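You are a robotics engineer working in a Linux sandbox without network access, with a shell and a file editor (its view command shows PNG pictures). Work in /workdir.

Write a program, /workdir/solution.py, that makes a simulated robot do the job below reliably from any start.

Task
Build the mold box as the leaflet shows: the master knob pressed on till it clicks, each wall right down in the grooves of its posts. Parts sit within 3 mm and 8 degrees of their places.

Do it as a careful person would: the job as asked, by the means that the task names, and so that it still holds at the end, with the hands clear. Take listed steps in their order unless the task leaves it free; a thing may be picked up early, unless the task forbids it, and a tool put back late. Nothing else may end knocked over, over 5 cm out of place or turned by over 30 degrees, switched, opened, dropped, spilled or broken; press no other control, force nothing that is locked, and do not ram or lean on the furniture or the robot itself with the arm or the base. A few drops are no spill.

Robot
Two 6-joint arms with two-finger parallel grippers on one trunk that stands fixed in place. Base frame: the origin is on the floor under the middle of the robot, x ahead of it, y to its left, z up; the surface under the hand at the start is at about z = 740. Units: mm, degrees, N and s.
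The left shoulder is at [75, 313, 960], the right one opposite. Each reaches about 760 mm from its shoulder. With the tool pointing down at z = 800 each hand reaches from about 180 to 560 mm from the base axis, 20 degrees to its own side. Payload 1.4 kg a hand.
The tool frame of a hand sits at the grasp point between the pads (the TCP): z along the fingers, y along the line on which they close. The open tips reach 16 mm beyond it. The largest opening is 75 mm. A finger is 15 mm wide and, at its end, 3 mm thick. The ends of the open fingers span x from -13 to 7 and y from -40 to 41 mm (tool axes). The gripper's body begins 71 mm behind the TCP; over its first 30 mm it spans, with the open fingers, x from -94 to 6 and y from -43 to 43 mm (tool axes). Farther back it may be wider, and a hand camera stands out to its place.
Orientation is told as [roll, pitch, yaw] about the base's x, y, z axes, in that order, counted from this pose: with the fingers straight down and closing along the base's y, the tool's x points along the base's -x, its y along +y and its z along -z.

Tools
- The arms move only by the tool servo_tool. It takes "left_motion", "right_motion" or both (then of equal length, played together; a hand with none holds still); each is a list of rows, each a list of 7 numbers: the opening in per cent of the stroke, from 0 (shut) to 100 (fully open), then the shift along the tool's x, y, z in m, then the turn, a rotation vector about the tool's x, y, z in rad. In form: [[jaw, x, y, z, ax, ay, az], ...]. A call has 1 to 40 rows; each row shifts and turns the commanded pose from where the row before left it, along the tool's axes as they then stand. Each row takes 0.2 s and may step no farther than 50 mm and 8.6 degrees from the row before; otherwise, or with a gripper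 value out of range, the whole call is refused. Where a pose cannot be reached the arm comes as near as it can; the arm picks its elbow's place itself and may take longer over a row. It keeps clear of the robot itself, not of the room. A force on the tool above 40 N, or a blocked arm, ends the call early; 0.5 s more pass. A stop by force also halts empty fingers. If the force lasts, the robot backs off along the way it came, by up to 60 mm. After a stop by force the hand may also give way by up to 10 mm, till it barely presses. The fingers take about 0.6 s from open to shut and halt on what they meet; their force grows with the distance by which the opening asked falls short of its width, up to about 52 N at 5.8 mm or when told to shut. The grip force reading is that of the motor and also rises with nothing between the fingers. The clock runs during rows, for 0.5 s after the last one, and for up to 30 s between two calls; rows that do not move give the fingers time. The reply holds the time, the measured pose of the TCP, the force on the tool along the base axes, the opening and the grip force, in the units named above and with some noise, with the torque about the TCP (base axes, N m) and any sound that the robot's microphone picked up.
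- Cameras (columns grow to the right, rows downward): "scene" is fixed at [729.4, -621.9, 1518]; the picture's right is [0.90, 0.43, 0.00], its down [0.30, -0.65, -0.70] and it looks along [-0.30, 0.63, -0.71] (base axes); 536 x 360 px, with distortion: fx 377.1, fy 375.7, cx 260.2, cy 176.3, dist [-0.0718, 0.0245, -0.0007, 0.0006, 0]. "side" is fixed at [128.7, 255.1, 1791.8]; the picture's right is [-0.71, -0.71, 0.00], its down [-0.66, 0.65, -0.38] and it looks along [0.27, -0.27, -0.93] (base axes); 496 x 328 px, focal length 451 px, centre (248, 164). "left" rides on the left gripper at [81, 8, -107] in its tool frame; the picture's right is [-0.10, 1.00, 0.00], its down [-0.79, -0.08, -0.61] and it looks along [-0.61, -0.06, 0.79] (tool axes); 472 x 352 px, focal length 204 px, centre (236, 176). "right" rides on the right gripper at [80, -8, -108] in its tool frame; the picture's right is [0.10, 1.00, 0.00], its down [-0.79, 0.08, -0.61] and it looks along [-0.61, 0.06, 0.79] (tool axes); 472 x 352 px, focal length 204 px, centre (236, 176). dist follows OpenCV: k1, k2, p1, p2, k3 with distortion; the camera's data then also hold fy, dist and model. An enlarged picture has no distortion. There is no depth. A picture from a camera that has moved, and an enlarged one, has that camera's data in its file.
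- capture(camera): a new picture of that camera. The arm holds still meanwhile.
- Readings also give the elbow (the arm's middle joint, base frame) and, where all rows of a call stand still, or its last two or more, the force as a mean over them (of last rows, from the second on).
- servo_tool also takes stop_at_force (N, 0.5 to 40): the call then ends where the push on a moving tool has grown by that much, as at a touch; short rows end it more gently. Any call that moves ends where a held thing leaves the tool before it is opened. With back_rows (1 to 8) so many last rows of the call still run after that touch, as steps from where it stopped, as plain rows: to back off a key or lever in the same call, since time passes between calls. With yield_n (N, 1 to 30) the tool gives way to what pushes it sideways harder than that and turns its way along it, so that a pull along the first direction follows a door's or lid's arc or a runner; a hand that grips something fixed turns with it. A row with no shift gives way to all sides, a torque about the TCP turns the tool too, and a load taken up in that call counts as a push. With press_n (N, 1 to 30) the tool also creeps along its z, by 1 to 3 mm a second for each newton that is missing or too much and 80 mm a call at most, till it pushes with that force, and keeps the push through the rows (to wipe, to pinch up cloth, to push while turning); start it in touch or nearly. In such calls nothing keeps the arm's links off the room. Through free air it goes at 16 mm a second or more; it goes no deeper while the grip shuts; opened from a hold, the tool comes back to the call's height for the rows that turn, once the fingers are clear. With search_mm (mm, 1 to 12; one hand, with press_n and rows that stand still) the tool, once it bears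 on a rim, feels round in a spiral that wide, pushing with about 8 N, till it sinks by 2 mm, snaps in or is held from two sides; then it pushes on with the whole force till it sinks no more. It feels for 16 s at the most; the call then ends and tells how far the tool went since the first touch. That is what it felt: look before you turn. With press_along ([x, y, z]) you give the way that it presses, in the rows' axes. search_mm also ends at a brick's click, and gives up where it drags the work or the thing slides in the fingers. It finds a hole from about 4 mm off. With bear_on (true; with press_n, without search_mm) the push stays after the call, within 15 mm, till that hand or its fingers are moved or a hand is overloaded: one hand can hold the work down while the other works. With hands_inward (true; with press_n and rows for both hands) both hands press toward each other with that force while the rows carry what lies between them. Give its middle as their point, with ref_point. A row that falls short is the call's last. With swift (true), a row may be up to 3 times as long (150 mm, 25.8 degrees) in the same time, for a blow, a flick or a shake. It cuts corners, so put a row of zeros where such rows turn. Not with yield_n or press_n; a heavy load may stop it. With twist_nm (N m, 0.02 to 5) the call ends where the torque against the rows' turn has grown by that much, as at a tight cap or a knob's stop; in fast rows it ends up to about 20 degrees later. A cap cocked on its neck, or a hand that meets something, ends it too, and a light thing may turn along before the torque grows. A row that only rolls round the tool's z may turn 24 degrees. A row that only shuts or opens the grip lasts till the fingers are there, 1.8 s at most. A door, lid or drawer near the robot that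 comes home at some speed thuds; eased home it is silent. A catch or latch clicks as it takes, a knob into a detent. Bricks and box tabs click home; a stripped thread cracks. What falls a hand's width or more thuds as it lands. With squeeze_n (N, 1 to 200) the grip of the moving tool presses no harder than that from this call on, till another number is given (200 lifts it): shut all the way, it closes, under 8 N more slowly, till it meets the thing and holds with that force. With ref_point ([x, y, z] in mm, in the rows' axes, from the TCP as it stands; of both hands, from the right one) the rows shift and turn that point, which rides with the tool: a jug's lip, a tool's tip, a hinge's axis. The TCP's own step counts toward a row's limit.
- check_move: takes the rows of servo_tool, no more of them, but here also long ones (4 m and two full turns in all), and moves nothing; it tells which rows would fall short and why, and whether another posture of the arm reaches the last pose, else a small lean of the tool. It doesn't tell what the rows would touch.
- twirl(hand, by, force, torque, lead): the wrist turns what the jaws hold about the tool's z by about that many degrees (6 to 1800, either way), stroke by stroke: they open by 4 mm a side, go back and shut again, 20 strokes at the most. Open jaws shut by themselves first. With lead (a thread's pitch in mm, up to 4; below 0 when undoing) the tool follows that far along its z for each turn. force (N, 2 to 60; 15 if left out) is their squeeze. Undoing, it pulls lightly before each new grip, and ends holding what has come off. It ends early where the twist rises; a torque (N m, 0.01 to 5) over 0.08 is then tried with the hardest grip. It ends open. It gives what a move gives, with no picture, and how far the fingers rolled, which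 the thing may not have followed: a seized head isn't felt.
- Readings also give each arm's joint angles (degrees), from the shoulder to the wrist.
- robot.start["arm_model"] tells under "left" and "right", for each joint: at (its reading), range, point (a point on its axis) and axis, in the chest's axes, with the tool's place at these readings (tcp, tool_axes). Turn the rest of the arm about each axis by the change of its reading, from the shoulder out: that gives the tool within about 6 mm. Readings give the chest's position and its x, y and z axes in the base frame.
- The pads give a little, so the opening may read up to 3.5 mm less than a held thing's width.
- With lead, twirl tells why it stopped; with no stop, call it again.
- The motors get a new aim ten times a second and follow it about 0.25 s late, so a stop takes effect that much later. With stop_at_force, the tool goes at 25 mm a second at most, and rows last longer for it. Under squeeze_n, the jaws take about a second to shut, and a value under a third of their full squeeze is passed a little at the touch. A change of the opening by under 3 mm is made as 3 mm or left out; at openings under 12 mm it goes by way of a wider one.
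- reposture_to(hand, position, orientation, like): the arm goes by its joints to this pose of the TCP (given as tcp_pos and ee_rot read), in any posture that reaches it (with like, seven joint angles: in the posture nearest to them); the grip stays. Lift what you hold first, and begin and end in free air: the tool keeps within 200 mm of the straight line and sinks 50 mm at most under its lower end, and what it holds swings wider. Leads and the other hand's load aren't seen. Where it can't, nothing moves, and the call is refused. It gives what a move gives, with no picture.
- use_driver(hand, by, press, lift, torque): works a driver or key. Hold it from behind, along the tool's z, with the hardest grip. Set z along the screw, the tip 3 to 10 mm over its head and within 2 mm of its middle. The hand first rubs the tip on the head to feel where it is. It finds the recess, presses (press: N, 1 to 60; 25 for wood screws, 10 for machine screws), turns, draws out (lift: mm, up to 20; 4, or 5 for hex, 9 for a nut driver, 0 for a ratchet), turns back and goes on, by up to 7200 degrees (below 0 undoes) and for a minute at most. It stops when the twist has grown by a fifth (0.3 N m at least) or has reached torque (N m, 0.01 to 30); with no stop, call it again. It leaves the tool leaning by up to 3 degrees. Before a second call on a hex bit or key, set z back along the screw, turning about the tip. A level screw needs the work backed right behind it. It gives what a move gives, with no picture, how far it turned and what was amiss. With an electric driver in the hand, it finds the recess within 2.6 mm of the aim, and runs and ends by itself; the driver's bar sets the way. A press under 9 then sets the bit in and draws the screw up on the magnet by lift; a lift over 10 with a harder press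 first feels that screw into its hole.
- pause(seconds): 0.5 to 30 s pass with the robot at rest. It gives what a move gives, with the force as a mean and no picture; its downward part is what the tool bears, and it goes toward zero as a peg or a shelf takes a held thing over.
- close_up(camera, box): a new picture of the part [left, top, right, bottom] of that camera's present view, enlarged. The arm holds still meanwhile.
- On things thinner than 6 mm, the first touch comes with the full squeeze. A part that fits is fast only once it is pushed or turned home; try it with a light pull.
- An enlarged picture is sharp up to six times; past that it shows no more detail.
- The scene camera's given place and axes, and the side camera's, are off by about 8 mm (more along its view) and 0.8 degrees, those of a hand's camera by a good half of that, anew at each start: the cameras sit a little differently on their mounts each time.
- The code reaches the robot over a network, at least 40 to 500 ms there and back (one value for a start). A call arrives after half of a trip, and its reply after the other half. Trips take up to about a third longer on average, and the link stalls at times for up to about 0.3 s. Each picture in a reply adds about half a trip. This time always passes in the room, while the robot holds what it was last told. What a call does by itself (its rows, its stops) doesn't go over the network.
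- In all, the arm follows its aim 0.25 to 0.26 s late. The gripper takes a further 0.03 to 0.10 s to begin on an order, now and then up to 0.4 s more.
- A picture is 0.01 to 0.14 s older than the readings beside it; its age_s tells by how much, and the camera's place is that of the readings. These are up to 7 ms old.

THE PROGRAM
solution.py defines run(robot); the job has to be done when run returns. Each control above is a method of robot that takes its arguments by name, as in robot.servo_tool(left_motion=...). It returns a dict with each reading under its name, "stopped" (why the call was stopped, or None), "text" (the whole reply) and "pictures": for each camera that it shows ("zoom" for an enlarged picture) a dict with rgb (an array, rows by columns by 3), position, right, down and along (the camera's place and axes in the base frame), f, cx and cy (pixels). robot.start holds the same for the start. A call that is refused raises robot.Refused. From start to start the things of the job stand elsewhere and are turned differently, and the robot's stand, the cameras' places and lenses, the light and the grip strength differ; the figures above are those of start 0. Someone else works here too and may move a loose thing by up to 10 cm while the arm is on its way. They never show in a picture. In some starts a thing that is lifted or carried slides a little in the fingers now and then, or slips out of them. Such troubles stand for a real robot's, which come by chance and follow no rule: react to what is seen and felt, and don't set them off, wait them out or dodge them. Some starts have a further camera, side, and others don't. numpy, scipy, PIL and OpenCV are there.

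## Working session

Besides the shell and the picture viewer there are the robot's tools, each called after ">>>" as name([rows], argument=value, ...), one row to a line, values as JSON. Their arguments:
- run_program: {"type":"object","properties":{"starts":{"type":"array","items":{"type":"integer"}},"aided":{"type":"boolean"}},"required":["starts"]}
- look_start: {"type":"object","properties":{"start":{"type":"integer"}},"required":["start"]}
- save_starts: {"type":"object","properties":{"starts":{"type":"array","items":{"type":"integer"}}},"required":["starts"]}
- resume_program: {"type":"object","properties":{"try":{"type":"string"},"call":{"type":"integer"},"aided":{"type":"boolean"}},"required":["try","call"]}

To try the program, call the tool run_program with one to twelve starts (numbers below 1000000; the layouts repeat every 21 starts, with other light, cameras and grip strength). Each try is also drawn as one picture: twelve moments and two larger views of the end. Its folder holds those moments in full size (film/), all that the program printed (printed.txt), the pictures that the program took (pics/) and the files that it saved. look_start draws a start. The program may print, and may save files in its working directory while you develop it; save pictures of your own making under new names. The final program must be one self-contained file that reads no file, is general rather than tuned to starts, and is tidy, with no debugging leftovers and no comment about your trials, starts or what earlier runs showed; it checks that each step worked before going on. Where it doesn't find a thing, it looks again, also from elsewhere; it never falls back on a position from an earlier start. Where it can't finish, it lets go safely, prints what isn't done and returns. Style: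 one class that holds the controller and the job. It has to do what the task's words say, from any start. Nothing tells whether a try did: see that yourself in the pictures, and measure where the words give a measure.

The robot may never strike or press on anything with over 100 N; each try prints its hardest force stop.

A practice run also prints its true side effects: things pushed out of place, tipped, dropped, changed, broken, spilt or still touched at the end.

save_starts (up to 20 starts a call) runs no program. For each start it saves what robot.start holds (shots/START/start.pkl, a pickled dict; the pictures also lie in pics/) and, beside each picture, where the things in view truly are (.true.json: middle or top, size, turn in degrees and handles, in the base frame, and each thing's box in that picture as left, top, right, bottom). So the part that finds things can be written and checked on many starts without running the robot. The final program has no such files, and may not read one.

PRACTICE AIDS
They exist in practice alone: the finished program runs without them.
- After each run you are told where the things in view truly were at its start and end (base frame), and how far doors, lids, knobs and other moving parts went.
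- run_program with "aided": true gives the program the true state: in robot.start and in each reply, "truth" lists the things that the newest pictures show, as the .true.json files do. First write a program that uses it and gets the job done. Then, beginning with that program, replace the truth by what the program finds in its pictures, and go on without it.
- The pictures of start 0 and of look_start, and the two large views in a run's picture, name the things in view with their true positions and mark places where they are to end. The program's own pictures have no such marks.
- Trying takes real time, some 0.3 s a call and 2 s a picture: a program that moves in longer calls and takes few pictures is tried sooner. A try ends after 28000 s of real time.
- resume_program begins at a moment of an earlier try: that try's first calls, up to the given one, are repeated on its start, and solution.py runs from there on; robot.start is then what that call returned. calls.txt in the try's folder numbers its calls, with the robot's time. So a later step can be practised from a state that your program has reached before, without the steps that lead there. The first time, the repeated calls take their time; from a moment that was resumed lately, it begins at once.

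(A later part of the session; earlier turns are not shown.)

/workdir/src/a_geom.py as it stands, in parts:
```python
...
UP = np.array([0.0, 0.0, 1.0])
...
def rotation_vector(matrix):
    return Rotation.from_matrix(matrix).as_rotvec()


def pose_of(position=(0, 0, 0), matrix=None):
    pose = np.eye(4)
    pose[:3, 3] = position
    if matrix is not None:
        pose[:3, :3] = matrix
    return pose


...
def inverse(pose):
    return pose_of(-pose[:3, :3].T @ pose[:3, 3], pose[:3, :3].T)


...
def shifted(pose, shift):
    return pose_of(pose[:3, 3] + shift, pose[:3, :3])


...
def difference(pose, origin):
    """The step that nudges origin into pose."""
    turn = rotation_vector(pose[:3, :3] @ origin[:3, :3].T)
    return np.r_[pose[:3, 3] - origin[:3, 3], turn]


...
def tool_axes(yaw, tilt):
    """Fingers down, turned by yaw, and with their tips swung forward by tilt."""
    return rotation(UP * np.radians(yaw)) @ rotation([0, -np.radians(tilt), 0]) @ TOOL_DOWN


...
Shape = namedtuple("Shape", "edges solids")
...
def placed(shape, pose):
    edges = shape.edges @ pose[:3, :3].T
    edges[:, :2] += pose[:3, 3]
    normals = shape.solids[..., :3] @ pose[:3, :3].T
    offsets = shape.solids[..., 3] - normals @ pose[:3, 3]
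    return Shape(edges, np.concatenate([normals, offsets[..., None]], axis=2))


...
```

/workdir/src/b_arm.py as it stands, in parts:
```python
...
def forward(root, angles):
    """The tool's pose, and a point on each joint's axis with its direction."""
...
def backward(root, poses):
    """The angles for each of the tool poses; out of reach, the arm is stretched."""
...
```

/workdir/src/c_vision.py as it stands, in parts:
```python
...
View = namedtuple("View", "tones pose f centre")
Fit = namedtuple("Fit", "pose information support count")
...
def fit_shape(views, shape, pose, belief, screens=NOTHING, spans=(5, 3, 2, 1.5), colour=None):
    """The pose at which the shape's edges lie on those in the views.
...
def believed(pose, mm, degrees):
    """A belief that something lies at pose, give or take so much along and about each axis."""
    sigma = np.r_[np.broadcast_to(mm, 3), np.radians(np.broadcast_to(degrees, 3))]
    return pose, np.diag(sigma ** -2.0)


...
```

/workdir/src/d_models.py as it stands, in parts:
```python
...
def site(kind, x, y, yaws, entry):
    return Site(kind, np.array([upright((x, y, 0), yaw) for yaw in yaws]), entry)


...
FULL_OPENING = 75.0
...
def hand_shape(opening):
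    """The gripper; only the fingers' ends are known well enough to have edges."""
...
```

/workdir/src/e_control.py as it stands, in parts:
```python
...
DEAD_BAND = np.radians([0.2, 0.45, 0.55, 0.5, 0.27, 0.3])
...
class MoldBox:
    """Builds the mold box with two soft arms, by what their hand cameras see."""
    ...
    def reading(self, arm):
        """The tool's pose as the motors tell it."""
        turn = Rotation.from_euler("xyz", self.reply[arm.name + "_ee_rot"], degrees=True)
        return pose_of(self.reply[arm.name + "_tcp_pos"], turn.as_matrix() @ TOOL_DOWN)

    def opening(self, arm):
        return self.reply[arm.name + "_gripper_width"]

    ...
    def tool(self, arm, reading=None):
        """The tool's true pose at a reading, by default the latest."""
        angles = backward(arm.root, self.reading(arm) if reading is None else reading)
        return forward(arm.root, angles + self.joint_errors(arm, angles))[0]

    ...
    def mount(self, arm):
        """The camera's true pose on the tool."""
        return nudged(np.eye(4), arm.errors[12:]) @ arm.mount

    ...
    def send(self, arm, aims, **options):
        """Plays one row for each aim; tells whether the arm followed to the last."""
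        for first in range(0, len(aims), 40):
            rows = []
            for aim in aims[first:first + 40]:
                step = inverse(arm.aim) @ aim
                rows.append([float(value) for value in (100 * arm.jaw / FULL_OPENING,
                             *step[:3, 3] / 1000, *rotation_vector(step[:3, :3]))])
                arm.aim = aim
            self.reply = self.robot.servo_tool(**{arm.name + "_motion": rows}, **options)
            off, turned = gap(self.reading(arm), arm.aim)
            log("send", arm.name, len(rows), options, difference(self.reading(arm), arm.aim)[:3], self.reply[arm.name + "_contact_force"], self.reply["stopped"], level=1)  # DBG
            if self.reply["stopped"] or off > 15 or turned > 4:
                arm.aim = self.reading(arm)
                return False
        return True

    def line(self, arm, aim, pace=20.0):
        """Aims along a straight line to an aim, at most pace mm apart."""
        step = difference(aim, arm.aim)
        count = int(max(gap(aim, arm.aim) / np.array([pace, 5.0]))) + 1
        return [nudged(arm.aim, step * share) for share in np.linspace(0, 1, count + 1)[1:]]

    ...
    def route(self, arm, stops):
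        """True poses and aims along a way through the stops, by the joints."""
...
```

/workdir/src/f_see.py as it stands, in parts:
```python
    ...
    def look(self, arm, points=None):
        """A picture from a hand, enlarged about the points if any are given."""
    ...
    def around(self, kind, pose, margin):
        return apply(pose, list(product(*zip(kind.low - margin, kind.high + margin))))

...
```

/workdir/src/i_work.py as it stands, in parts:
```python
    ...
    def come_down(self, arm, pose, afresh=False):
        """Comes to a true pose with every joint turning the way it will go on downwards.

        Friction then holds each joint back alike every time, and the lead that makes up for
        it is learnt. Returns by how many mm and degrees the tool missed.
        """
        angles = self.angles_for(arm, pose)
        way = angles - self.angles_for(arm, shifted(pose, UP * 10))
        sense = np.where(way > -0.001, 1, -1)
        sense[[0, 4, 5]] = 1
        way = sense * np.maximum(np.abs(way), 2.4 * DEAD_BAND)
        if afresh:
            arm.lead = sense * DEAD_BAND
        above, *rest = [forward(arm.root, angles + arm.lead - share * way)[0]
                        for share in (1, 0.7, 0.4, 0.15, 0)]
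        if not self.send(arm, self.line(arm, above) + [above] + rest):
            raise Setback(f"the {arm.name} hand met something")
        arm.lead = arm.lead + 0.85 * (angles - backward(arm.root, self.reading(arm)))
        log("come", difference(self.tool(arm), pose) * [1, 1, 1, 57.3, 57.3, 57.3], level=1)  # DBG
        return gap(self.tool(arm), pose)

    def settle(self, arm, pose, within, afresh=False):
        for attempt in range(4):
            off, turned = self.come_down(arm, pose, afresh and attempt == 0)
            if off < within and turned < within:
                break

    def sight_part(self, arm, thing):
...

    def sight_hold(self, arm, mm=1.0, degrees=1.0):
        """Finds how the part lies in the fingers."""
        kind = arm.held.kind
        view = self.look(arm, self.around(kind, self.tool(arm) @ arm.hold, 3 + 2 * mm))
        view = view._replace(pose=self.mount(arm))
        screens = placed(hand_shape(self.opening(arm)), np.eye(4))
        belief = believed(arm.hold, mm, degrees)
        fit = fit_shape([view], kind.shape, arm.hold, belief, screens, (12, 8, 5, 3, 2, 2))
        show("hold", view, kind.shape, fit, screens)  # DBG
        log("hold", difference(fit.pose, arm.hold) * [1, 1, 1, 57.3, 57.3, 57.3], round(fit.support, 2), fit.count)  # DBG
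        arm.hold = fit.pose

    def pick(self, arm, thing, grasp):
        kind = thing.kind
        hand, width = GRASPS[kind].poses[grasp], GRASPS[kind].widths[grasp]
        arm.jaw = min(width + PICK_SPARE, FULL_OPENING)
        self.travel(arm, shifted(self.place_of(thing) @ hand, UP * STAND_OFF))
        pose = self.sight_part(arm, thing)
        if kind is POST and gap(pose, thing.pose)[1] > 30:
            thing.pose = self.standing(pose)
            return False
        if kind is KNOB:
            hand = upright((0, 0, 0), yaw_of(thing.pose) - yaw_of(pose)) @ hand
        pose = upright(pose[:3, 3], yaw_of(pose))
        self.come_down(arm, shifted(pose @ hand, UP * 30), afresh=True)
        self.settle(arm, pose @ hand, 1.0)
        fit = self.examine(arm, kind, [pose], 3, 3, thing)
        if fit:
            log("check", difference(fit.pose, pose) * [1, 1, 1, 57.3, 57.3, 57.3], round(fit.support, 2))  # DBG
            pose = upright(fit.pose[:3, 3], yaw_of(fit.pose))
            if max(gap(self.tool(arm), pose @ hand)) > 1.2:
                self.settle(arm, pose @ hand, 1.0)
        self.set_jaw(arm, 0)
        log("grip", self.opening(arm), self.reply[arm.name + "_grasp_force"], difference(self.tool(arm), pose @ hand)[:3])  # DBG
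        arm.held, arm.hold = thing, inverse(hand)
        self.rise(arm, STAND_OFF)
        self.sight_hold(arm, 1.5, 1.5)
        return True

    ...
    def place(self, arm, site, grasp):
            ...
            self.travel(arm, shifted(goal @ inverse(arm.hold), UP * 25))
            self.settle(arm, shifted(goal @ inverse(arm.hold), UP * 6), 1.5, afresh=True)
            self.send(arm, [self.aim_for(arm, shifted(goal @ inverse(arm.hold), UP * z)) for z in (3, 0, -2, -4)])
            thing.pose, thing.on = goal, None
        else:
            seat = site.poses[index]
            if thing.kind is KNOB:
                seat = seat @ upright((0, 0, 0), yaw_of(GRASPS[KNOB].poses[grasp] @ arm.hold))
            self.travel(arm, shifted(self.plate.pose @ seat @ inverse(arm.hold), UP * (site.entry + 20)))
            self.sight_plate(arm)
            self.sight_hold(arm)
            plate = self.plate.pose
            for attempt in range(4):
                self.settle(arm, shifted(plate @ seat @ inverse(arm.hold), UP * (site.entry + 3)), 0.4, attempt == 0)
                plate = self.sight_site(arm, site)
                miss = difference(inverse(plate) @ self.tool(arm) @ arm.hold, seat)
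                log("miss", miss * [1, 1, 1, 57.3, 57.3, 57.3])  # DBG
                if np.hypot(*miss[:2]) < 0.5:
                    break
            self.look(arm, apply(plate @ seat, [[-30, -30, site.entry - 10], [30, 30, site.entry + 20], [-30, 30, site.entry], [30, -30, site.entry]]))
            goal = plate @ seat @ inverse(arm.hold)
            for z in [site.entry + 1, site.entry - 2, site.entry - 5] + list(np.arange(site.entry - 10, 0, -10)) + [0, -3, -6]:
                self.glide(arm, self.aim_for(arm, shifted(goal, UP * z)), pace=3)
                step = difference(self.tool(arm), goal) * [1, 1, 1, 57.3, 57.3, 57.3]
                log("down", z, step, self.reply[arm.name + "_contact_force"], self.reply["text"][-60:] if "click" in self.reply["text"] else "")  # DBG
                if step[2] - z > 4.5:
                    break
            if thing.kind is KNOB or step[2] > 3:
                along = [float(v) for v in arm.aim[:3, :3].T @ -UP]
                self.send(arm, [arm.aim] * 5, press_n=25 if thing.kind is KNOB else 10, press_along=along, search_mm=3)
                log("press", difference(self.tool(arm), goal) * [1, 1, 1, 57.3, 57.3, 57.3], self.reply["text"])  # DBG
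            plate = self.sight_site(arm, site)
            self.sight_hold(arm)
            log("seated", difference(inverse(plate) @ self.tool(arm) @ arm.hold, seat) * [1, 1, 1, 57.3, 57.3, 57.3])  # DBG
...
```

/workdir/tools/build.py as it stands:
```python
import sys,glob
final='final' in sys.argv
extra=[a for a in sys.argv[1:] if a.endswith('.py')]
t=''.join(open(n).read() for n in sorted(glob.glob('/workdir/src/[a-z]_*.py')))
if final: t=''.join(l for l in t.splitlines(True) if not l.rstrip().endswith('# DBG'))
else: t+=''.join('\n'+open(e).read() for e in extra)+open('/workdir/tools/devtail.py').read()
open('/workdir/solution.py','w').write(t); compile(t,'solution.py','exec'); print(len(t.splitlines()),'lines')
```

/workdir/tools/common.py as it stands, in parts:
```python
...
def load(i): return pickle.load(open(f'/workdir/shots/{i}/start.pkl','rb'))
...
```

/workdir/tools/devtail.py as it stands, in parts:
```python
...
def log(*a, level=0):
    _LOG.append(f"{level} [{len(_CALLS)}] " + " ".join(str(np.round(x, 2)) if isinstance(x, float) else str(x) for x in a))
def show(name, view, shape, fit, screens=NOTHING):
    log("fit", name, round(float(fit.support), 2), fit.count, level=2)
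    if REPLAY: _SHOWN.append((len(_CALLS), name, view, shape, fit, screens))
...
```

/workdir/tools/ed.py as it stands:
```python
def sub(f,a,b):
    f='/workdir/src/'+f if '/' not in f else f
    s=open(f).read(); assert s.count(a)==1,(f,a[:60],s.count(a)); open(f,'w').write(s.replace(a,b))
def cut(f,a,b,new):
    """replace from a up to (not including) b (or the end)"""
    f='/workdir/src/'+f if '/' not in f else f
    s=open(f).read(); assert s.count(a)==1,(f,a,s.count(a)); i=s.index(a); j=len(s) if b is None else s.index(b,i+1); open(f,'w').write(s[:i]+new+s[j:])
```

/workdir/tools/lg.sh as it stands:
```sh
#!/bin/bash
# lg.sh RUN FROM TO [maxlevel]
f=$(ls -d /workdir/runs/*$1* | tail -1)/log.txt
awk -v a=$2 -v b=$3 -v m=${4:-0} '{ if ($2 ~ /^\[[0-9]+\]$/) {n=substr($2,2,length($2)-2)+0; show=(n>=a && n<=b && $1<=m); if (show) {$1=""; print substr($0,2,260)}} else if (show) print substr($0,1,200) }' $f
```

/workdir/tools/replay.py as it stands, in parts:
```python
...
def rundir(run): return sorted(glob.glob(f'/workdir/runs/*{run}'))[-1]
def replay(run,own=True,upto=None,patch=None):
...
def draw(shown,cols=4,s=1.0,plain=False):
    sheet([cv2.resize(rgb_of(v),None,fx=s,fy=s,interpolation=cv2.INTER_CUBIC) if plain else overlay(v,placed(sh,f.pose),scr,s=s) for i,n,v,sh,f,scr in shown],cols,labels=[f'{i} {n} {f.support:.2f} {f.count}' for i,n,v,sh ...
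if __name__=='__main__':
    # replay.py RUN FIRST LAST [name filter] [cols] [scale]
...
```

```bash
cd /workdir && cat > exp/x1.py <<'E'
def _build(self):
    arm=self.arms[0]; rng=np.random.default_rng(0)
    P=pose_of((520,0,830),tool_axes(0,25))
    poses,aims=self.route(arm,[self.tool(arm),shifted(P,UP*120),P]); self.send(arm,aims)
    q0=backward(arm.root,P); F=lambda q: forward(arm.root,q)[0]
    sense=np.array([1,1,1,-1,1,1])
    R=lambda: np.degrees(backward(arm.root,self.reading(arm))-q0)
    for scale in (2.4,4,7):
        for name,prof in (('fast',(1,1,.7,.4,.15,0)),('slow',(1,1,1,.85,.7,.55,.4,.3,.2,.1,.05,0))):
            L=[];X=[]
            for k in range(5):
                pre=[F(q0+rng.normal(0,1,6)*DEAD_BAND*1.5)]*2
                self.send(arm,pre+[F(q0-s*scale*DEAD_BAND*sense) for s in prof]); L.append(R()); X.append(difference(self.reading(arm),P)[:3])
            log(scale,name,'mean',np.mean(L,0),'std',np.std(L,0),'xyz',np.mean(X,0),np.std(X,0))
    for k in range(3):
        self.reply=self.robot.pause(seconds=2); log('pause',R())
    for k in list(range(1,9))+list(range(6,-24,-2)):
        self.send(arm,[F(q0+k*0.2*DEAD_BAND*sense)]); log('stair',np.degrees(k*0.2*DEAD_BAND*sense),R())
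MoldBox.build=_build
E
python3 tools/build.py exp/x1.py
```

```text
1415 lines
```

>>> run_program(starts=[0])

```text
start 0: the program ran to its end; ended at 69 s after 22 calls; force stops 0; side effects: none; picture: runs/014_start0/film.png
truly, at the start (base frame, mm): corner post middle [370.0, -3.0, 765.0], turned 109.0 degrees; corner post middle [462.0, -73.0, 765.0], turned -79.0 degrees; corner post middle [415.0, -132.0, 765.0], turned 91.0 degrees; corner post middle [613.0, -291.0, 765.0], turned 82.0 degrees; long mold wall middle [367.0, 267.0, 769.0], turned -72.0 degrees; short mold wall middle [409.0, 281.0, 769.0], turned -72.0 degrees; long mold wall middle [451.0, 294.0, 769.0], turned -72.0 degrees; short mold wall middle [493.0, 307.0, 769.0], turned -72.0 degrees; master knob middle [618.0, -132.0, 755.0], turned 66.0 degrees; wall holder middle [430.0, 287.0, 748.0], turned -72.0 degrees
truly, at the end (base frame, mm): corner post middle [370.0, -3.0, 765.0], turned 109.0 degrees; corner post middle [462.0, -73.0, 765.0], turned -79.0 degrees; corner post middle [415.0, -132.0, 765.0], turned 91.0 degrees; corner post middle [613.0, -291.0, 765.0], turned 82.0 degrees; long mold wall middle [367.0, 267.0, 769.0], turned -72.0 degrees; short mold wall middle [409.0, 281.0, 769.0], turned -72.0 degrees; long mold wall middle [451.0, 294.0, 769.0], turned -72.0 degrees; short mold wall middle [493.0, 307.0, 769.0], turned -72.0 degrees; master knob middle [618.0, -132.0, 755.0], turned 66.0 degrees; leaflet middle [778.0, 65.0, 873.0], turned -94.0 degrees; wall holder middle [430.0, 287.0, 748.0], turned -72.0 degrees
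EXC ~~~~~~~~~^^
Refused: row 3 steps farther than a row can; nothing moved
```

```bash
cd /workdir && tools/lg.sh 014 0 100 0
```

```text
[6] 2.4 fast mean [-0.05 -0.47 0.32 -0.23 -0.24 -0.09] std [0.04 0.09 0.15 0.19 0.15 0.03] xyz [ 1.1 -0.66 2.9 ] [0.49 0.48 0.46]
[11] 2.4 slow mean [-0.06 -0.41 0.53 -0.3 -0.28 -0.05] std [0.04 0.1 0.23 0.1 0.05 0.06] xyz [ 0.52 -1.28 1.34] [0.8 0.48 1.51]
[16] 4 fast mean [-0.24 -0.67 0.61 -0.45 -0.16 0.02] std [0.05 0.24 0.45 0.3 0.12 0.07] xyz [ 1.96 -2.06 3.4 ] [0.34 0.21 0.76]
[21] 4 slow mean [-0.21 -0.83 1.21 -0.74 -0.34 -0.12] std [0.09 0.27 0.43 0.3 0.19 0.15] xyz [ 1.08 -2.8 2.04] [0.66 0.27 0.78]
[22] Traceback (most recent call last):
  File "solution.py", line 1408, in run
    try: _real_run(_Recorder(robot))
         ~~~~~~~~~^^^^^^^^^^^^^^^^^^
  File "solution.py", line 1364, in run
    MoldBox(robot).build()
    ~~~~~~~~~~~~~~~~~~~~^^
  File "solution.py", line 1378, in _build
    self.send(arm,pre+[F(q0-s*scale*DEAD_BAND*sense) for s in prof]); L.append(R()); X.append(difference(self.reading(arm),P)[:3])
    ~~~~~~~~~^^^^^^^^^^^^^^^^^^^^^^^^^^^^^^^^^^^^^^^^^^^^^^^^^^^^^^^
  File "solution.py", line 767, in send
    self.reply = self.robot.servo_tool(**{arm.name + "_motion": rows}, **options)
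                 ~~~~~~~~~~~~~~~~~~~~~^^^^^^^^^^^^^^^^^^^^^^^^^^^^^^^^^^^^^^^^^^^
  File "solution.py", line 1400, in call
    try: r = getattr(s._r, name)(**kw)
             ~~~~~~~~~~~~~~~~~~~^^^^^^
           ~~~~~~~~~~~~^^
Refused: row 3 steps farther than a row can; nothing moved

[22] cpu 0.16
```

```bash
cd /workdir && cat > exp/x1.py <<'E'
def _build(self):
    arm=self.arms[0]; rng=np.random.default_rng(0)
    P=pose_of((500,0,830),tool_axes(0,30))
    poses,aims=self.route(arm,[self.tool(arm),shifted(P,UP*120),P]); self.send(arm,aims)
    q0=backward(arm.root,P); F=lambda q: forward(arm.root,q)[0]
    sense=np.array([1,1,1,-1,1,1])
    R=lambda: np.degrees(backward(arm.root,self.reading(arm))-q0)
    D=np.radians([.05,.1,.1,.1,.08,.08])*sense
    self.send(arm,[F(q0-k*D) for k in (6,12,18,18,12,6,3,0)]); log('start',R(),np.degrees(q0))
    for k in range(3):
        self.reply=self.robot.pause(seconds=2); log('pause',R())
    for k in list(range(1,13))+list(range(10,-14,-2)):
        self.send(arm,[F(q0+k*D)]); log('stair',k,R(),R()-np.degrees(k*D),difference(self.reading(arm),P)[:3])
MoldBox.build=_build
E
python3 tools/build.py exp/x1.py
```

```text
1410 lines
```

>>> run_program(starts=[0])

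```text
start 0: the program ran to its end; ended at 46 s after 29 calls; force stops 0; side effects: none; picture: runs/015_start0/film.png
truly, at the start (base frame, mm): corner post middle [370.0, -3.0, 765.0], turned 109.0 degrees; corner post middle [462.0, -73.0, 765.0], turned -79.0 degrees; corner post middle [415.0, -132.0, 765.0], turned 91.0 degrees; corner post middle [613.0, -291.0, 765.0], turned 82.0 degrees; long mold wall middle [367.0, 267.0, 769.0], turned -72.0 degrees; short mold wall middle [409.0, 281.0, 769.0], turned -72.0 degrees; long mold wall middle [451.0, 294.0, 769.0], turned -72.0 degrees; short mold wall middle [493.0, 307.0, 769.0], turned -72.0 degrees; master knob middle [618.0, -132.0, 755.0], turned 66.0 degrees; wall holder middle [430.0, 287.0, 748.0], turned -72.0 degrees
truly, at the end (base frame, mm): corner post middle [370.0, -3.0, 765.0], turned 109.0 degrees; corner post middle [462.0, -73.0, 765.0], turned -79.0 degrees; corner post middle [415.0, -132.0, 765.0], turned 91.0 degrees; corner post middle [613.0, -291.0, 765.0], turned 82.0 degrees; long mold wall middle [367.0, 267.0, 769.0], turned -72.0 degrees; short mold wall middle [409.0, 281.0, 769.0], turned -72.0 degrees; long mold wall middle [451.0, 294.0, 769.0], turned -72.0 degrees; short mold wall middle [493.0, 307.0, 769.0], turned -72.0 degrees; master knob middle [618.0, -132.0, 755.0], turned 66.0 degrees; leaflet middle [778.0, 65.0, 873.0], turned -94.0 degrees; wall holder middle [430.0, 287.0, 748.0], turned -72.0 degrees
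```

```bash
cd /workdir && tools/lg.sh 015 0 100 0
```

```text
[2] start [-0.12 -0.64 0.18 -0.16 -0.38 -0.31] [ 37.24 49.8 -20.61 -53.88 -17.61 -33.36]
[3] pause [-0.11 -0.52 0.18 -0.13 -0.41 -0.37]
[4] pause [-0.1 -0.54 0.23 -0.16 -0.42 -0.37]
[5] pause [-0.09 -0.54 0.29 -0.21 -0.42 -0.38]
[6] stair 1 [-0.15 -0.4 0.58 -0.4 -0.41 -0.32] [-0.2 -0.5 0.48 -0.3 -0.49 -0.4 ] [ 1. -2.2 1.1]
[7] stair 2 [ 0.01 -0.33 0.69 -0.51 -0.34 -0.14] [-0.09 -0.53 0.49 -0.31 -0.5 -0.3 ] [-0.2 -1.1 -0.1]
[8] stair 3 [ 0.1 -0.28 0.69 -0.49 0.13 0.11] [-0.05 -0.58 0.39 -0.19 -0.11 -0.13] [-1.5 0.4 -0.7]
[9] stair 4 [ 0.06 -0.21 0.77 -0.51 0.29 0.36] [-0.14 -0.61 0.37 -0.11 -0.03 0.04] [-2. -0. -1.8]
[10] stair 5 [ 0.15 -0.11 0.72 -0.63 0.2 0.31] [-0.1 -0.61 0.22 -0.13 -0.2 -0.09] [-1.9 0.8 -2.3]
[11] stair 6 [ 0.17 -0.01 1.09 -1.02 0.29 0.35] [-0.13 -0.61 0.49 -0.42 -0.19 -0.13] [-2.6 0.8 -4.7]
[12] stair 7 [ 0.19 0.01 1.19 -1.11 0.42 0.5 ] [-0.16 -0.69 0.49 -0.41 -0.14 -0.06] [-3.1 1. -5.4]
[13] stair 8 [ 0.21 0.51 1.08 -0.82 0.52 0.55] [-0.19 -0.29 0.28 -0.02 -0.12 -0.09] [-4.8 0.3 -9.6]
[14] stair 9 [ 0.24 0.47 1.08 -0.86 0.46 0.55] [-0.21 -0.43 0.18 0.04 -0.26 -0.17] [-4.6 0.5 -9.2]
[15] stair 10 [ 0.37 0.58 1.06 -0.86 0.5 0.49] [-0.13 -0.42 0.06 0.14 -0.3 -0.31] [ -5.5 1.5 -10.1]
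[16] stair 11 [ 0.4 0.71 1.05 -0.82 0.45 0.6 ] [-0.15 -0.39 -0.05 0.28 -0.43 -0.28] [ -5.9 1.3 -11.2]
[17] stair 12 [ 0.59 0.83 1.03 -0.95 0.5 0.53] [-0.01 -0.37 -0.17 0.25 -0.46 -0.43] [ -6.7 3.1 -12. ]
[18] stair 10 [ 0.51 0.75 1.16 -0.92 0.54 0.66] [ 0.01 -0.25 0.16 0.08 -0.26 -0.14] [ -6.9 2.1 -12.1]
[19] stair 8 [ 0.33 0.8 0.75 -0.66 0.52 0.75] [-0.07 0. -0.05 0.14 -0.12 0.11] [ -5.1 1.3 -10.6]
[20] stair 6 [ 0.37 0.76 0.81 -0.74 0.41 0.47] [ 0.07 0.16 0.21 -0.14 -0.07 -0.01] [ -5.1 1.6 -10.5]
[21] stair 4 [ 0.25 0.81 0.62 -0.48 0.43 0.54] [ 0.05 0.41 0.22 -0.08 0.11 0.22] [ -4.6 0.6 -10.2]
[22] stair 2 [ 0.17 0.51 0.63 -0.51 0.35 0.45] [ 0.07 0.31 0.43 -0.31 0.19 0.29] [-3.4 0.3 -7.5]
[23] stair 0 [ 0.09 0.29 0.47 -0.3 0.06 0.05] [ 0.09 0.29 0.47 -0.3 0.06 0.05] [-2.1 -0.4 -4.8]
[24] stair -2 [ 0.16 0.2 -0.19 0.36 0.01 -0.08] [0.26 0.4 0.01 0.16 0.17 0.08] [-1.6 0.8 -1.2]
[25] stair -4 [-0.08 -0.12 -0.01 0.08 -0.1 -0.09] [ 0.12 0.28 0.39 -0.32 0.22 0.23] [ 0.6 -0.8 1.1]
[26] stair -6 [-0.23 -0.41 -0.13 0.33 -0.24 -0.25] [ 0.07 0.19 0.47 -0.27 0.24 0.23] [ 1.8 -2. 4.1]
[27] stair -8 [-0.28 -0.61 -0.47 0.7 -0.37 -0.42] [ 0.12 0.19 0.33 -0.1 0.27 0.22] [ 2.8 -2.2 7.3]
[28] stair -10 [-0.35 -0.89 -0.29 0.41 -0.53 -0.66] [ 0.15 0.11 0.71 -0.59 0.27 0.14] [ 4.1 -2.4 9.3]
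[29] stair -12 [-0.46 -0.87 -0.71 0.96 -0.55 -0.71] [ 0.14 0.33 0.49 -0.24 0.41 0.25] [ 4.6 -3.3 10.8]
[29] cpu 0.13
```

```bash
cd /workdir && python3 - <<'E'
import sys; sys.path.insert(0,'/workdir/tools')
from ed import *
sub('i_work.py','2.4 * DEAD_BAND','4 * DEAD_BAND')
sub('i_work.py','for share in (1, 0.7, 0.4, 0.15, 0)]','for share in (1, 0.75, 0.5, 0.25, 0.08, 0)]')
sub('i_work.py','arm.lead + 0.85 * (angles','arm.lead + (0.9 if afresh else 0.6) * (angles')
sub('i_work.py','''        for attempt in range(4):
            off, turned = self.come_down(arm, pose, afresh and attempt == 0)
            if off < within and turned < within:
                break
''','''        for attempt in range(3):
            self.come_down(arm, pose, afresh and attempt == 0)
            miss = difference(self.tool(arm), pose)
            if np.linalg.norm(miss[:3] * [1, 1, 0.5]) < within:
                break
''')
cut('i_work.py','    def sight_hold(','    def pick(','''    def sight_hold(self, arm):
        """Finds how the part lies in the fingers, where it may have slid."""
        kind, tool = arm.held.kind, self.tool(arm)
        down = -tool[2, :3]
        corners = [self.around(kind, tool @ shifted(arm.hold, down * slid), 3) for slid in (0, 12)]
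        view = self.look(arm, np.vstack(corners))._replace(pose=self.mount(arm))
        screens = placed(hand_shape(self.opening(arm)), np.eye(4))
        mm, degrees = (3, 1, 3), (1, 3, 1)
        fit = fit_shape([view], kind.shape, arm.hold, believed(arm.hold, mm, degrees), screens,
                        (10, 6, 4, 3, 2, 2))
        if fit.support < 0.7:
            for slid in np.arange(-4, 25, 2.0):
                guess = shifted(arm.hold, down * slid)
                fit = max(fit, fit_shape([view], kind.shape, guess, believed(guess, mm, degrees),
                                         screens, (10, 6, 4, 3, 2, 2)), key=merit_of)
        show("hold", view, kind.shape, fit, screens)  # DBG
        log("hold", difference(fit.pose, arm.hold) * [1, 1, 1, 57.3, 57.3, 57.3], round(fit.support, 2), fit.count)  # DBG
        arm.hold = fit.pose

''')
sub('i_work.py','self.sight_hold(arm, 1.5, 1.5)','self.sight_hold(arm)')
sub('i_work.py','''        self.settle(arm, pose @ hand, 1.0)
        fit''','''        self.settle(arm, pose @ hand, 1.5)
        fit''')
sub('i_work.py','''> 1.2:
                self.settle(arm, pose @ hand, 1.0)''','''> 2.0:
                self.settle(arm, pose @ hand, 1.5)''')
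sub('i_work.py','UP * (site.entry + 20)))','UP * (site.entry + 28)))')
sub('i_work.py','''            for attempt in range(4):
                self.settle(arm, shifted(plate @ seat @ inverse(arm.hold), UP * (site.entry + 3)), 0.4, attempt == 0)''','''            for attempt in range(3):
                self.settle(arm, shifted(plate @ seat @ inverse(arm.hold), UP * (site.entry + 4)), 0.7, attempt == 0)
                self.sight_hold(arm)''')
sub('i_work.py','if np.hypot(*miss[:2]) < 0.5:','if np.hypot(*miss[:2]) < 0.7:')
sub('i_work.py','[site.entry + 1, site.entry - 2, site.entry - 5] + list(np.arange(site.entry - 10, 0, -10)) + [0, -3, -6]','list(np.arange(site.entry - 6, 0, -15)) + [-3]')
sub('i_work.py','''                if step[2] - z > 4.5:''','''                if step[2] - z > 4:''')
cut('e_control.py','        for first in range(0, len(aims), 40):','            self.reply = self','''        rows, ends = [], []
        for aim in aims:
            for end in self.line(arm, aim, 48.0, 8.0):
                step = inverse(arm.aim) @ end
                rows.append([float(value) for value in (100 * arm.jaw / FULL_OPENING,
                             *step[:3, 3] / 1000, *rotation_vector(step[:3, :3]))])
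                arm.aim = end
                ends.append(end)
        for first in range(0, len(rows), 40):
            arm.aim = ends[first:first + 40][-1]
''')
sub('e_control.py','{arm.name + "_motion": rows}, **options)','{arm.name + "_motion": rows[first:first + 40]},\n                                               **options)')
sub('e_control.py','def line(self, arm, aim, pace=20.0):','def line(self, arm, aim, pace=20.0, turn=5.0):')
sub('e_control.py','np.array([pace, 5.0])','np.array([pace, turn])')
sub('e_control.py','if self.reply["stopped"] or off > 15 or turned > 4:','if self.reply["stopped"] or off > 25 or turned > 6:')
E
python3 tools/build.py
```

```text
1408 lines
```

>>> run_program(starts=[0])

```text
start 0: the program ran to its end; ended at 398 s after 214 calls; force stops 0; side effects: none; picture: runs/016_start0/film.png
truly, at the start (base frame, mm): corner post middle [370.0, -3.0, 765.0], turned 109.0 degrees; corner post middle [462.0, -73.0, 765.0], turned -79.0 degrees; corner post middle [415.0, -132.0, 765.0], turned 91.0 degrees; corner post middle [613.0, -291.0, 765.0], turned 82.0 degrees; long mold wall middle [367.0, 267.0, 769.0], turned -72.0 degrees; short mold wall middle [409.0, 281.0, 769.0], turned -72.0 degrees; long mold wall middle [451.0, 294.0, 769.0], turned -72.0 degrees; short mold wall middle [493.0, 307.0, 769.0], turned -72.0 degrees; master knob middle [618.0, -132.0, 755.0], turned 66.0 degrees; wall holder middle [430.0, 287.0, 748.0], turned -72.0 degrees
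truly, at the end (base frame, mm): corner post middle [479.0, -2.0, 777.0], turned 0.0 degrees; corner post middle [479.0, 102.0, 777.0], turned -90.0 degrees; corner post middle [559.0, 102.0, 777.0], turned 180.0 degrees; corner post middle [559.0, -2.0, 777.0], turned 90.0 degrees; long mold wall middle [367.0, 267.0, 769.0], turned -72.0 degrees; short mold wall middle [409.0, 281.0, 769.0], turned -72.0 degrees; long mold wall middle [451.0, 294.0, 769.0], turned -72.0 degrees; short mold wall middle [493.0, 307.0, 769.0], turned -72.0 degrees; master knob middle [519.0, 50.0, 768.0], turned 71.0 degrees; wall holder middle [430.0, 287.0, 748.0], turned -72.0 degrees; leaflet middle [778.0, 65.0, 873.0], turned -94.0 degrees
EXC 
  File "solution.py", line 1243, in sight_part
    raise Setback(f"the {kind.name} is not where it was")
<run_path>.Setback: the long wall is not where it was
```

```bash
cd /workdir && tools/lg.sh 016 56 1000 0 | cut -c1-330 | head -150
```

```text
[56] holder ways [(36, [0.54, 0.71, 0.62, 0.79]), (108, [1.0, 0.94, 1.0, 0.96])]
[56] plan knob 1.1 right 33
[59] part knob [ 1.05 -4.41 -2.72 0.04 -0.28 44.08] 0.96
[64] check [-0.34 1.12 0.38 0.32 -1.09 0.33] 0.74
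[66] grip 39.9 52.2 [ 0.23 0.3 -2.88]
[68] hold [-1.85 0.34 -2.21 0.05 -1.84 0.21] 0.75 166
[71] hold [ 1.25 0.07 7.14 -0.09 -2.38 0.11] 0.66 166
[75] hold [-0.1 0.01 0.1 0.08 -0.03 -0.03] 0.68 166
[76] site [-0.67 1.16 0.63 0.12 0.12 0.14] 0.95 500
[76] miss [-0.39 -2.5 10.4 -0.49 0.31 0.06]
[80] hold [ 0.08 -0.02 -0.18 0.01 -0.01 0.07] 0.66 166
[81] site [-0.53 1.33 0.81 0.1 0.15 0.16] 0.92 475
[81] miss [ 0.01 0.73 15.5 0.23 -0.15 -0.06]
[83] hold [-0.11 0.01 0.17 0.08 -0.02 0.02] 0.66 166
[84] site [-0.67 1.37 0.36 0.07 0.16 0.14] 0.94 481
[84] miss [ 0.24 -0.68 14.49 -0.19 0.08 -0.12]
[86] down 4.5 [-0.37 0.44 7.58 0.03 -0.41 0.31] [2.2, 1.4, 0.9]
[87] down -3 [-0.3 0.22 1.68 0.03 -0.41 0.31] [2.5, 1.2, 0.3]
[88] press [-0.65 1.24 -2. -0.47 -0.04 -0.42] time: 167.9
left_tcp_pos: [280.3, 451.6, 978.6]
left_ee_rot: [0.7, -4.8, -0.5]
left_contact_force: [0.6, -0.1, -0.2]
left_mean force: [0.91, 0.29, 0.16]
left_ft_torque: [0.02, -0.01, 0.02]
left_gripper_width: 75.0
left_grasp_force: 0.0
left_joint angles: [-30.8, 2.8, 0.0, 101.4, 71.3, 88.1, -31.2]
left_elbow: [88.0, 316.9, 1223.8]
right_tcp_pos: [512.9, 52.1, 781.4]
right_ee_rot: [-0.7, -21.2, 44.6]
right_contact_force: [-6.2, -6.1, 10.5]
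right_mean force: [-2.51, -2.62, 9.88]
right_ft_torque: [0.14, -0.02, 0.07]
right_gripper_width: 39.7
right_grasp_force: 51.1
right_joint angles: [37.9, 75.4, 0.0, 29.5, 53.9, 88.2, -6.3]
right_elbow: [278.0, -131.0, 1026.0]
right joints allow a turn about the tool's z of: [120.0, -110.0]
the right tool went since the first touch: [0.2, 0.1, 0.0]
chest position: [-0.0, -0.1, 960.0]
chest axes: [[1.0, 0.0, 0.0003], [0.0, 1.0, 0.0001], [-0.0003, -0.0001, 1.0]]
[89] site [-1.15 2.09 -2.15 0.17 0.19 0.14] 0.92 507
[90] hold [ 0.11 -0.04 -0.08 0.01 0.09 0.02] 0.72 166
[90] seated [-0.17 0.12 0.5 -0.63 -0.02 -0.45]
[91] relaxed [-0.61 1.56 -1.9 ] [-5.6, -6.2, 10.2]
[92] opened [-0.32 0.08 1.01] [-2.3, -2.1, 0.0]
[93] plan post 0.05 left 117
[96] part post [ 2.13 -8.3 0.18 -0.66 0.18 -0.78] 0.96
[99] check [ 1. 1.03 0.2 0.04 -0.09 0.35] 0.87
[102] grip 21.2 52.2 [-0.03 0.11 -1.24]
[104] hold [-0.63 -0.4 -1.78 -0.33 -0.62 -0.38] 0.87 302
[107] hold [ 1.78 0.06 -0.81 -0.66 1.31 -0.74] 0.82 305
[111] hold [-0.5 -0.04 1.06 0.09 -1.41 0.08] 0.82 293
[112] site [ 0.25 0.99 0.46 0. -0.03 0.11] 0.95 255
[112] miss [ 0.73 -0.4 17.82 0.29 -1.29 -0.06]
[115] hold [-0.66 -0.11 1.54 0.16 -1.44 0.24] 0.92 296
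[116] site [0.46 1.24 0.4 0.02 0.01 0.15] 0.96 263
[116] miss [ 0.53 -0.13 19.46 -0.14 -1.46 -0.54]
[118] down 10.5 [-0.27 0.42 8.08 0.18 -0.27 0.39] [-4.6, 1.7, 0.3]
[119] down -3 [ 0.25 0.52 0.2 0.09 -0.17 0.45] [-2.5, 0.7, 1.5]
[120] site [ 0.48 1.43 0.18 0.04 -0. 0.15] 0.94 232
[121] hold [ 0.02 0. -0.01 0.02 0.03 0.07] 0.94 301
[121] seated [ 0.33 0.37 0.39 0.08 -0.13 0.38]
[122] relaxed [0.34 0.52 0.7 ] [1.2, -1.3, -0.1]
[123] opened [ 0.25 1.01 -0.2 ] [-2.7, 1.6, 0.8]
[124] plan post 0.49 right 172
[127] part post [-3.17 -6.35 -2.56 -0.32 -0.2 -0.72] 1.0
[130] check [ 0.08 0.71 0.77 -0.27 0.08 -0.21] 0.94
[131] grip 21.2 51.8 [-0.17 -0.06 -1.3 ]
[133] hold [-0.29 -0.14 -1.59 0.97 0. 1.07] 0.95 311
[136] hold [ 0.45 0.28 0.53 0.03 0.75 -0.3 ] 0.93 302
[140] hold [ 0.15 -0.04 -0.16 0.06 0.06 0.11] 0.93 307
[141] site [-1.05 0.36 -0.05 -0.08 0.01 0.01] 0.98 181
[141] miss [-0.3 -1.12 21. 0.2 0.22 -0. ]
[143] hold [-0.02 0.03 0.05 -0.08 0.03 -0.16] 0.93 306
[144] site [-1.07 0.24 0.06 -0.06 -0. 0.04] 0.96 184
[144] miss [-0.07 -0.01 19.85 -0.18 0.16 0.25]
[146] down 10.5 [-0.19 0.21 14.36 -0.1 -0.05 0.2 ] [-1.2, -0.3, 1.0]
[147] down -3 [ 0.67 -0.61 1.1 -0.18 -0.15 0.05] [-8.0, -5.3, 2.2]
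[148] site [-1.09 0.63 -0.19 -0.03 0.09 0.07] 0.95 197
[149] hold [ 0.73 -0.18 -0.7 0.31 0.28 0.56] 0.91 309
[149] seated [-0.22 -1.33 1.67 -0.2 0.05 -0.61]
[150] relaxed [0.38 0.09 1.6 ] [0.9, 0.0, 0.6]
[151] opened [-0.02 -0.11 0.31] [-1.4, -1.4, 0.1]
[152] plan post 0.0 left 170
[155] part post [ 1.42 -4.14 -0.14 -0.13 -0.15 -0.92] 0.92
[158] check [ 1.09 0.76 1.03 0.07 -0.4 0.59] 0.95
[159] grip 21.2 51.7 [-1.16 -0.36 -1.95]
[161] hold [-2.33 -0.66 -0.89 0.15 -2.33 -0.22] 0.78 301
[164] hold [ 0.4 -0.19 -0.39 -0.29 2.98 -0.26] 0.86 301
[168] hold [ 0.19 0.18 -0.22 -0.43 -0. -0.23] 0.88 299
[169] site [-0.38 -0.53 0.11 -0.12 -0. 0.07] 1.0 149
[169] miss [ 0.59 1.51 20.04 0.07 -0.53 0.2 ]
[172] hold [-0.01 0.06 0.01 -0.11 -0.01 -0.17] 0.9 299
[173] site [ 0.06 -0.23 0.07 -0.11 0.03 0.09] 1.0 148
[173] miss [-0.15 0.03 20.67 0.07 -0.04 0.07]
[175] down 10.5 [-0.76 0.22 15.69 0.07 0.05 0.14] [0.5, -0.8, 2.6]
[176] press [-2.03 -0.8 1.44 -0.01 0.41 0.5 ] time: 341.1
left_tcp_pos: [479.8, -5.6, 788.1]
left_ee_rot: [0.4, -21.0, -91.4]
left_contact_force: [0.7, -0.9, 0.3]
left_mean force: [1.25, -0.97, 6.93]
left_ft_torque: [-0.01, 0.04, 0.01]
left_gripper_width: 21.0
left_grasp_force: 52.1
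left_joint angles: [34.4, 59.7, 0.0, 58.2, 50.0, 72.7, -55.1]
left_elbow: [265.0, 159.9, 1093.1]
right_tcp_pos: [286.5, -452.8, 979.3]
right_ee_rot: [-0.5, -4.7, 0.0]
right_contact_force: [-0.5, -0.2, 0.4]
right_mean force: [1.18, -0.56, 0.31]
right_ft_torque: [0.04, 0.0, 0.01]
right_gripper_width: 34.2
right_grasp_force: 0.0
right_joint angles: [-30.5, 4.3, 0.0, 99.7, 71.6, 88.1, -30.4]
right_elbow: [94.2, -320.2, 1222.9]
left joints allow a turn about the tool's z of: [60.0, -180.0]
the left tool went since the first touch: [-0.3, -0.3, -14.4]
chest position: [0.2, 0.0, 960.0]
chest axes: [[1.0, 0.0, 0.0], [0.0, 1.0, 0.0], [0.0, 0.0, 1.0]]
stopped in row 5 (left hand): it sank and bears again, or is held from two sides; the commanded pose is now the measured one
[177] site [-0.13 -0.97 0.43 -0.18 0.03 0.01] 1.0 148
[178] hold [-0.06 -0. 0.05 0.02 0.1 0.22] 0.88 298
[178] seated [-2.01 -0.21 1. 0.16 0.35 0.37]
[179] relaxed [-1.82 -0.7 1.15] [-2.6, 2.0, 1.3]
[180] opened [-1.73 -1.1 1.34] [0.8, -1.1, 1.4]
[181] plan post 0.05 left 9
[183] part post [-0.49 -8.14 -0.75 -0.49 -0.02 -0.91] 1.0
[186] check [ 1.31 1.4 0.58 -0.75 -0.01 0.37] 0.98
[187] grip 21.4 52.1 [-0.12 -0.71 0.02]
[189] hold [ 1.06 -1.17 -1.08 0.32 0.25 -0.54] 0.89 178
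[192] hold [-0.79 0.57 4.92 -0.4 -5.17 0.92] 0.86 173
[196] hold [ 0.08 -0.01 -0.36 0.06 -0.25 0.03] 0.86 185
[197] site [-0.47 -0.01 0.01 -0.21 0.04 0.06] 0.84 292
[197] miss [ 1.01 -0.14 22.37 -0.12 -0.1 -0.05]
[199] hold [-0.03 0.02 0.12 -0.05 0.08 -0.07] 0.89 185
[200] site [-0.54 -0.64 -0.14 -0.18 0.04 0.03] 0.84 287
[200] miss [-0.28 0.88 20.72 0.42 -0.04 0.12]
[202] hold [ 0. 0.01 0.05 -0.04 0.03 -0.11] 0.87 185
[203] site [-0.41 -0.2 -0.03 -0.21 0.07 0.08] 0.85 292
[203] miss [-0.35 -0.41 20.05 -0.02 -0.06 -0.1 ]
[205] down 10.5 [-1.3 -0.06 9.42 0.18 0.4 0.03] [-5.1, 1.1, 1.5]
[206] down -3 [-1.35 -0.28 0.75 0.18 0.49 0.19] [0.9, -0.3, 3.5]
[207] site [-0.22 -0.14 -0.2 -0.26 0.13 0.05] 0.85 273
[208] hold [-0.06 -0.11 0.22 0.23 0.15 0.2 ] 0.88 185
[208] seated [-2.04 -0.37 0.75 0.37 0.58 -0.04]
[209] relaxed [-1.55 -0.68 1.05] [0.7, 0.6, 1.6]
[210] opened [-1.74 -0.38 0.46] [-1.3, 0.3, 0.8]
[211] plan long wall 3.06 left 84
[214] Traceback (most recent call last):
```

```bash
cd /workdir && cat > tools/rp.py <<'E'
# rp.py RUN calls,comma [cols] [scale] : draw fits at these calls (cached replay)
import sys; sys.path.insert(0,'/workdir/tools')
from replay import *
def shown(run):
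    f=rundir(run)+'/shown.pkl'
    if not os.path.exists(f):
        g=replay(run)
        pickle.dump([(i,n,(v.tones.astype(np.float16),)+tuple(v)[1:],tuple(sh),tuple(ft),tuple(scr)) for i,n,v,sh,ft,scr in g['_SHOWN']],open(f,'wb'))
    return [(i,n,View(v[0].astype(np.float32),*v[1:]),Shape(*sh),Fit(*ft),Shape(*scr)) for i,n,v,sh,ft,scr in pickle.load(open(f,'rb'))]
if __name__=='__main__':
    a=sys.argv; want=[int(x) for x in a[2].split(',')]
    sh=[x for x in shown(a[1]) if x[0] in want]
    draw(sh[:16],int(a[3]) if len(a)>3 else 3,float(a[4]) if len(a)>4 else 1.0)
E
python3 tools/rp.py 016_start0 172,173,177,178,207,208 3 1.25
```

```text
EXC dir/runs/016_start0/solution.py", line 1243, in sight_part
    raise Setback(f"the {kind.name} is not where it was")
Setback: the long wall is not where it was
```

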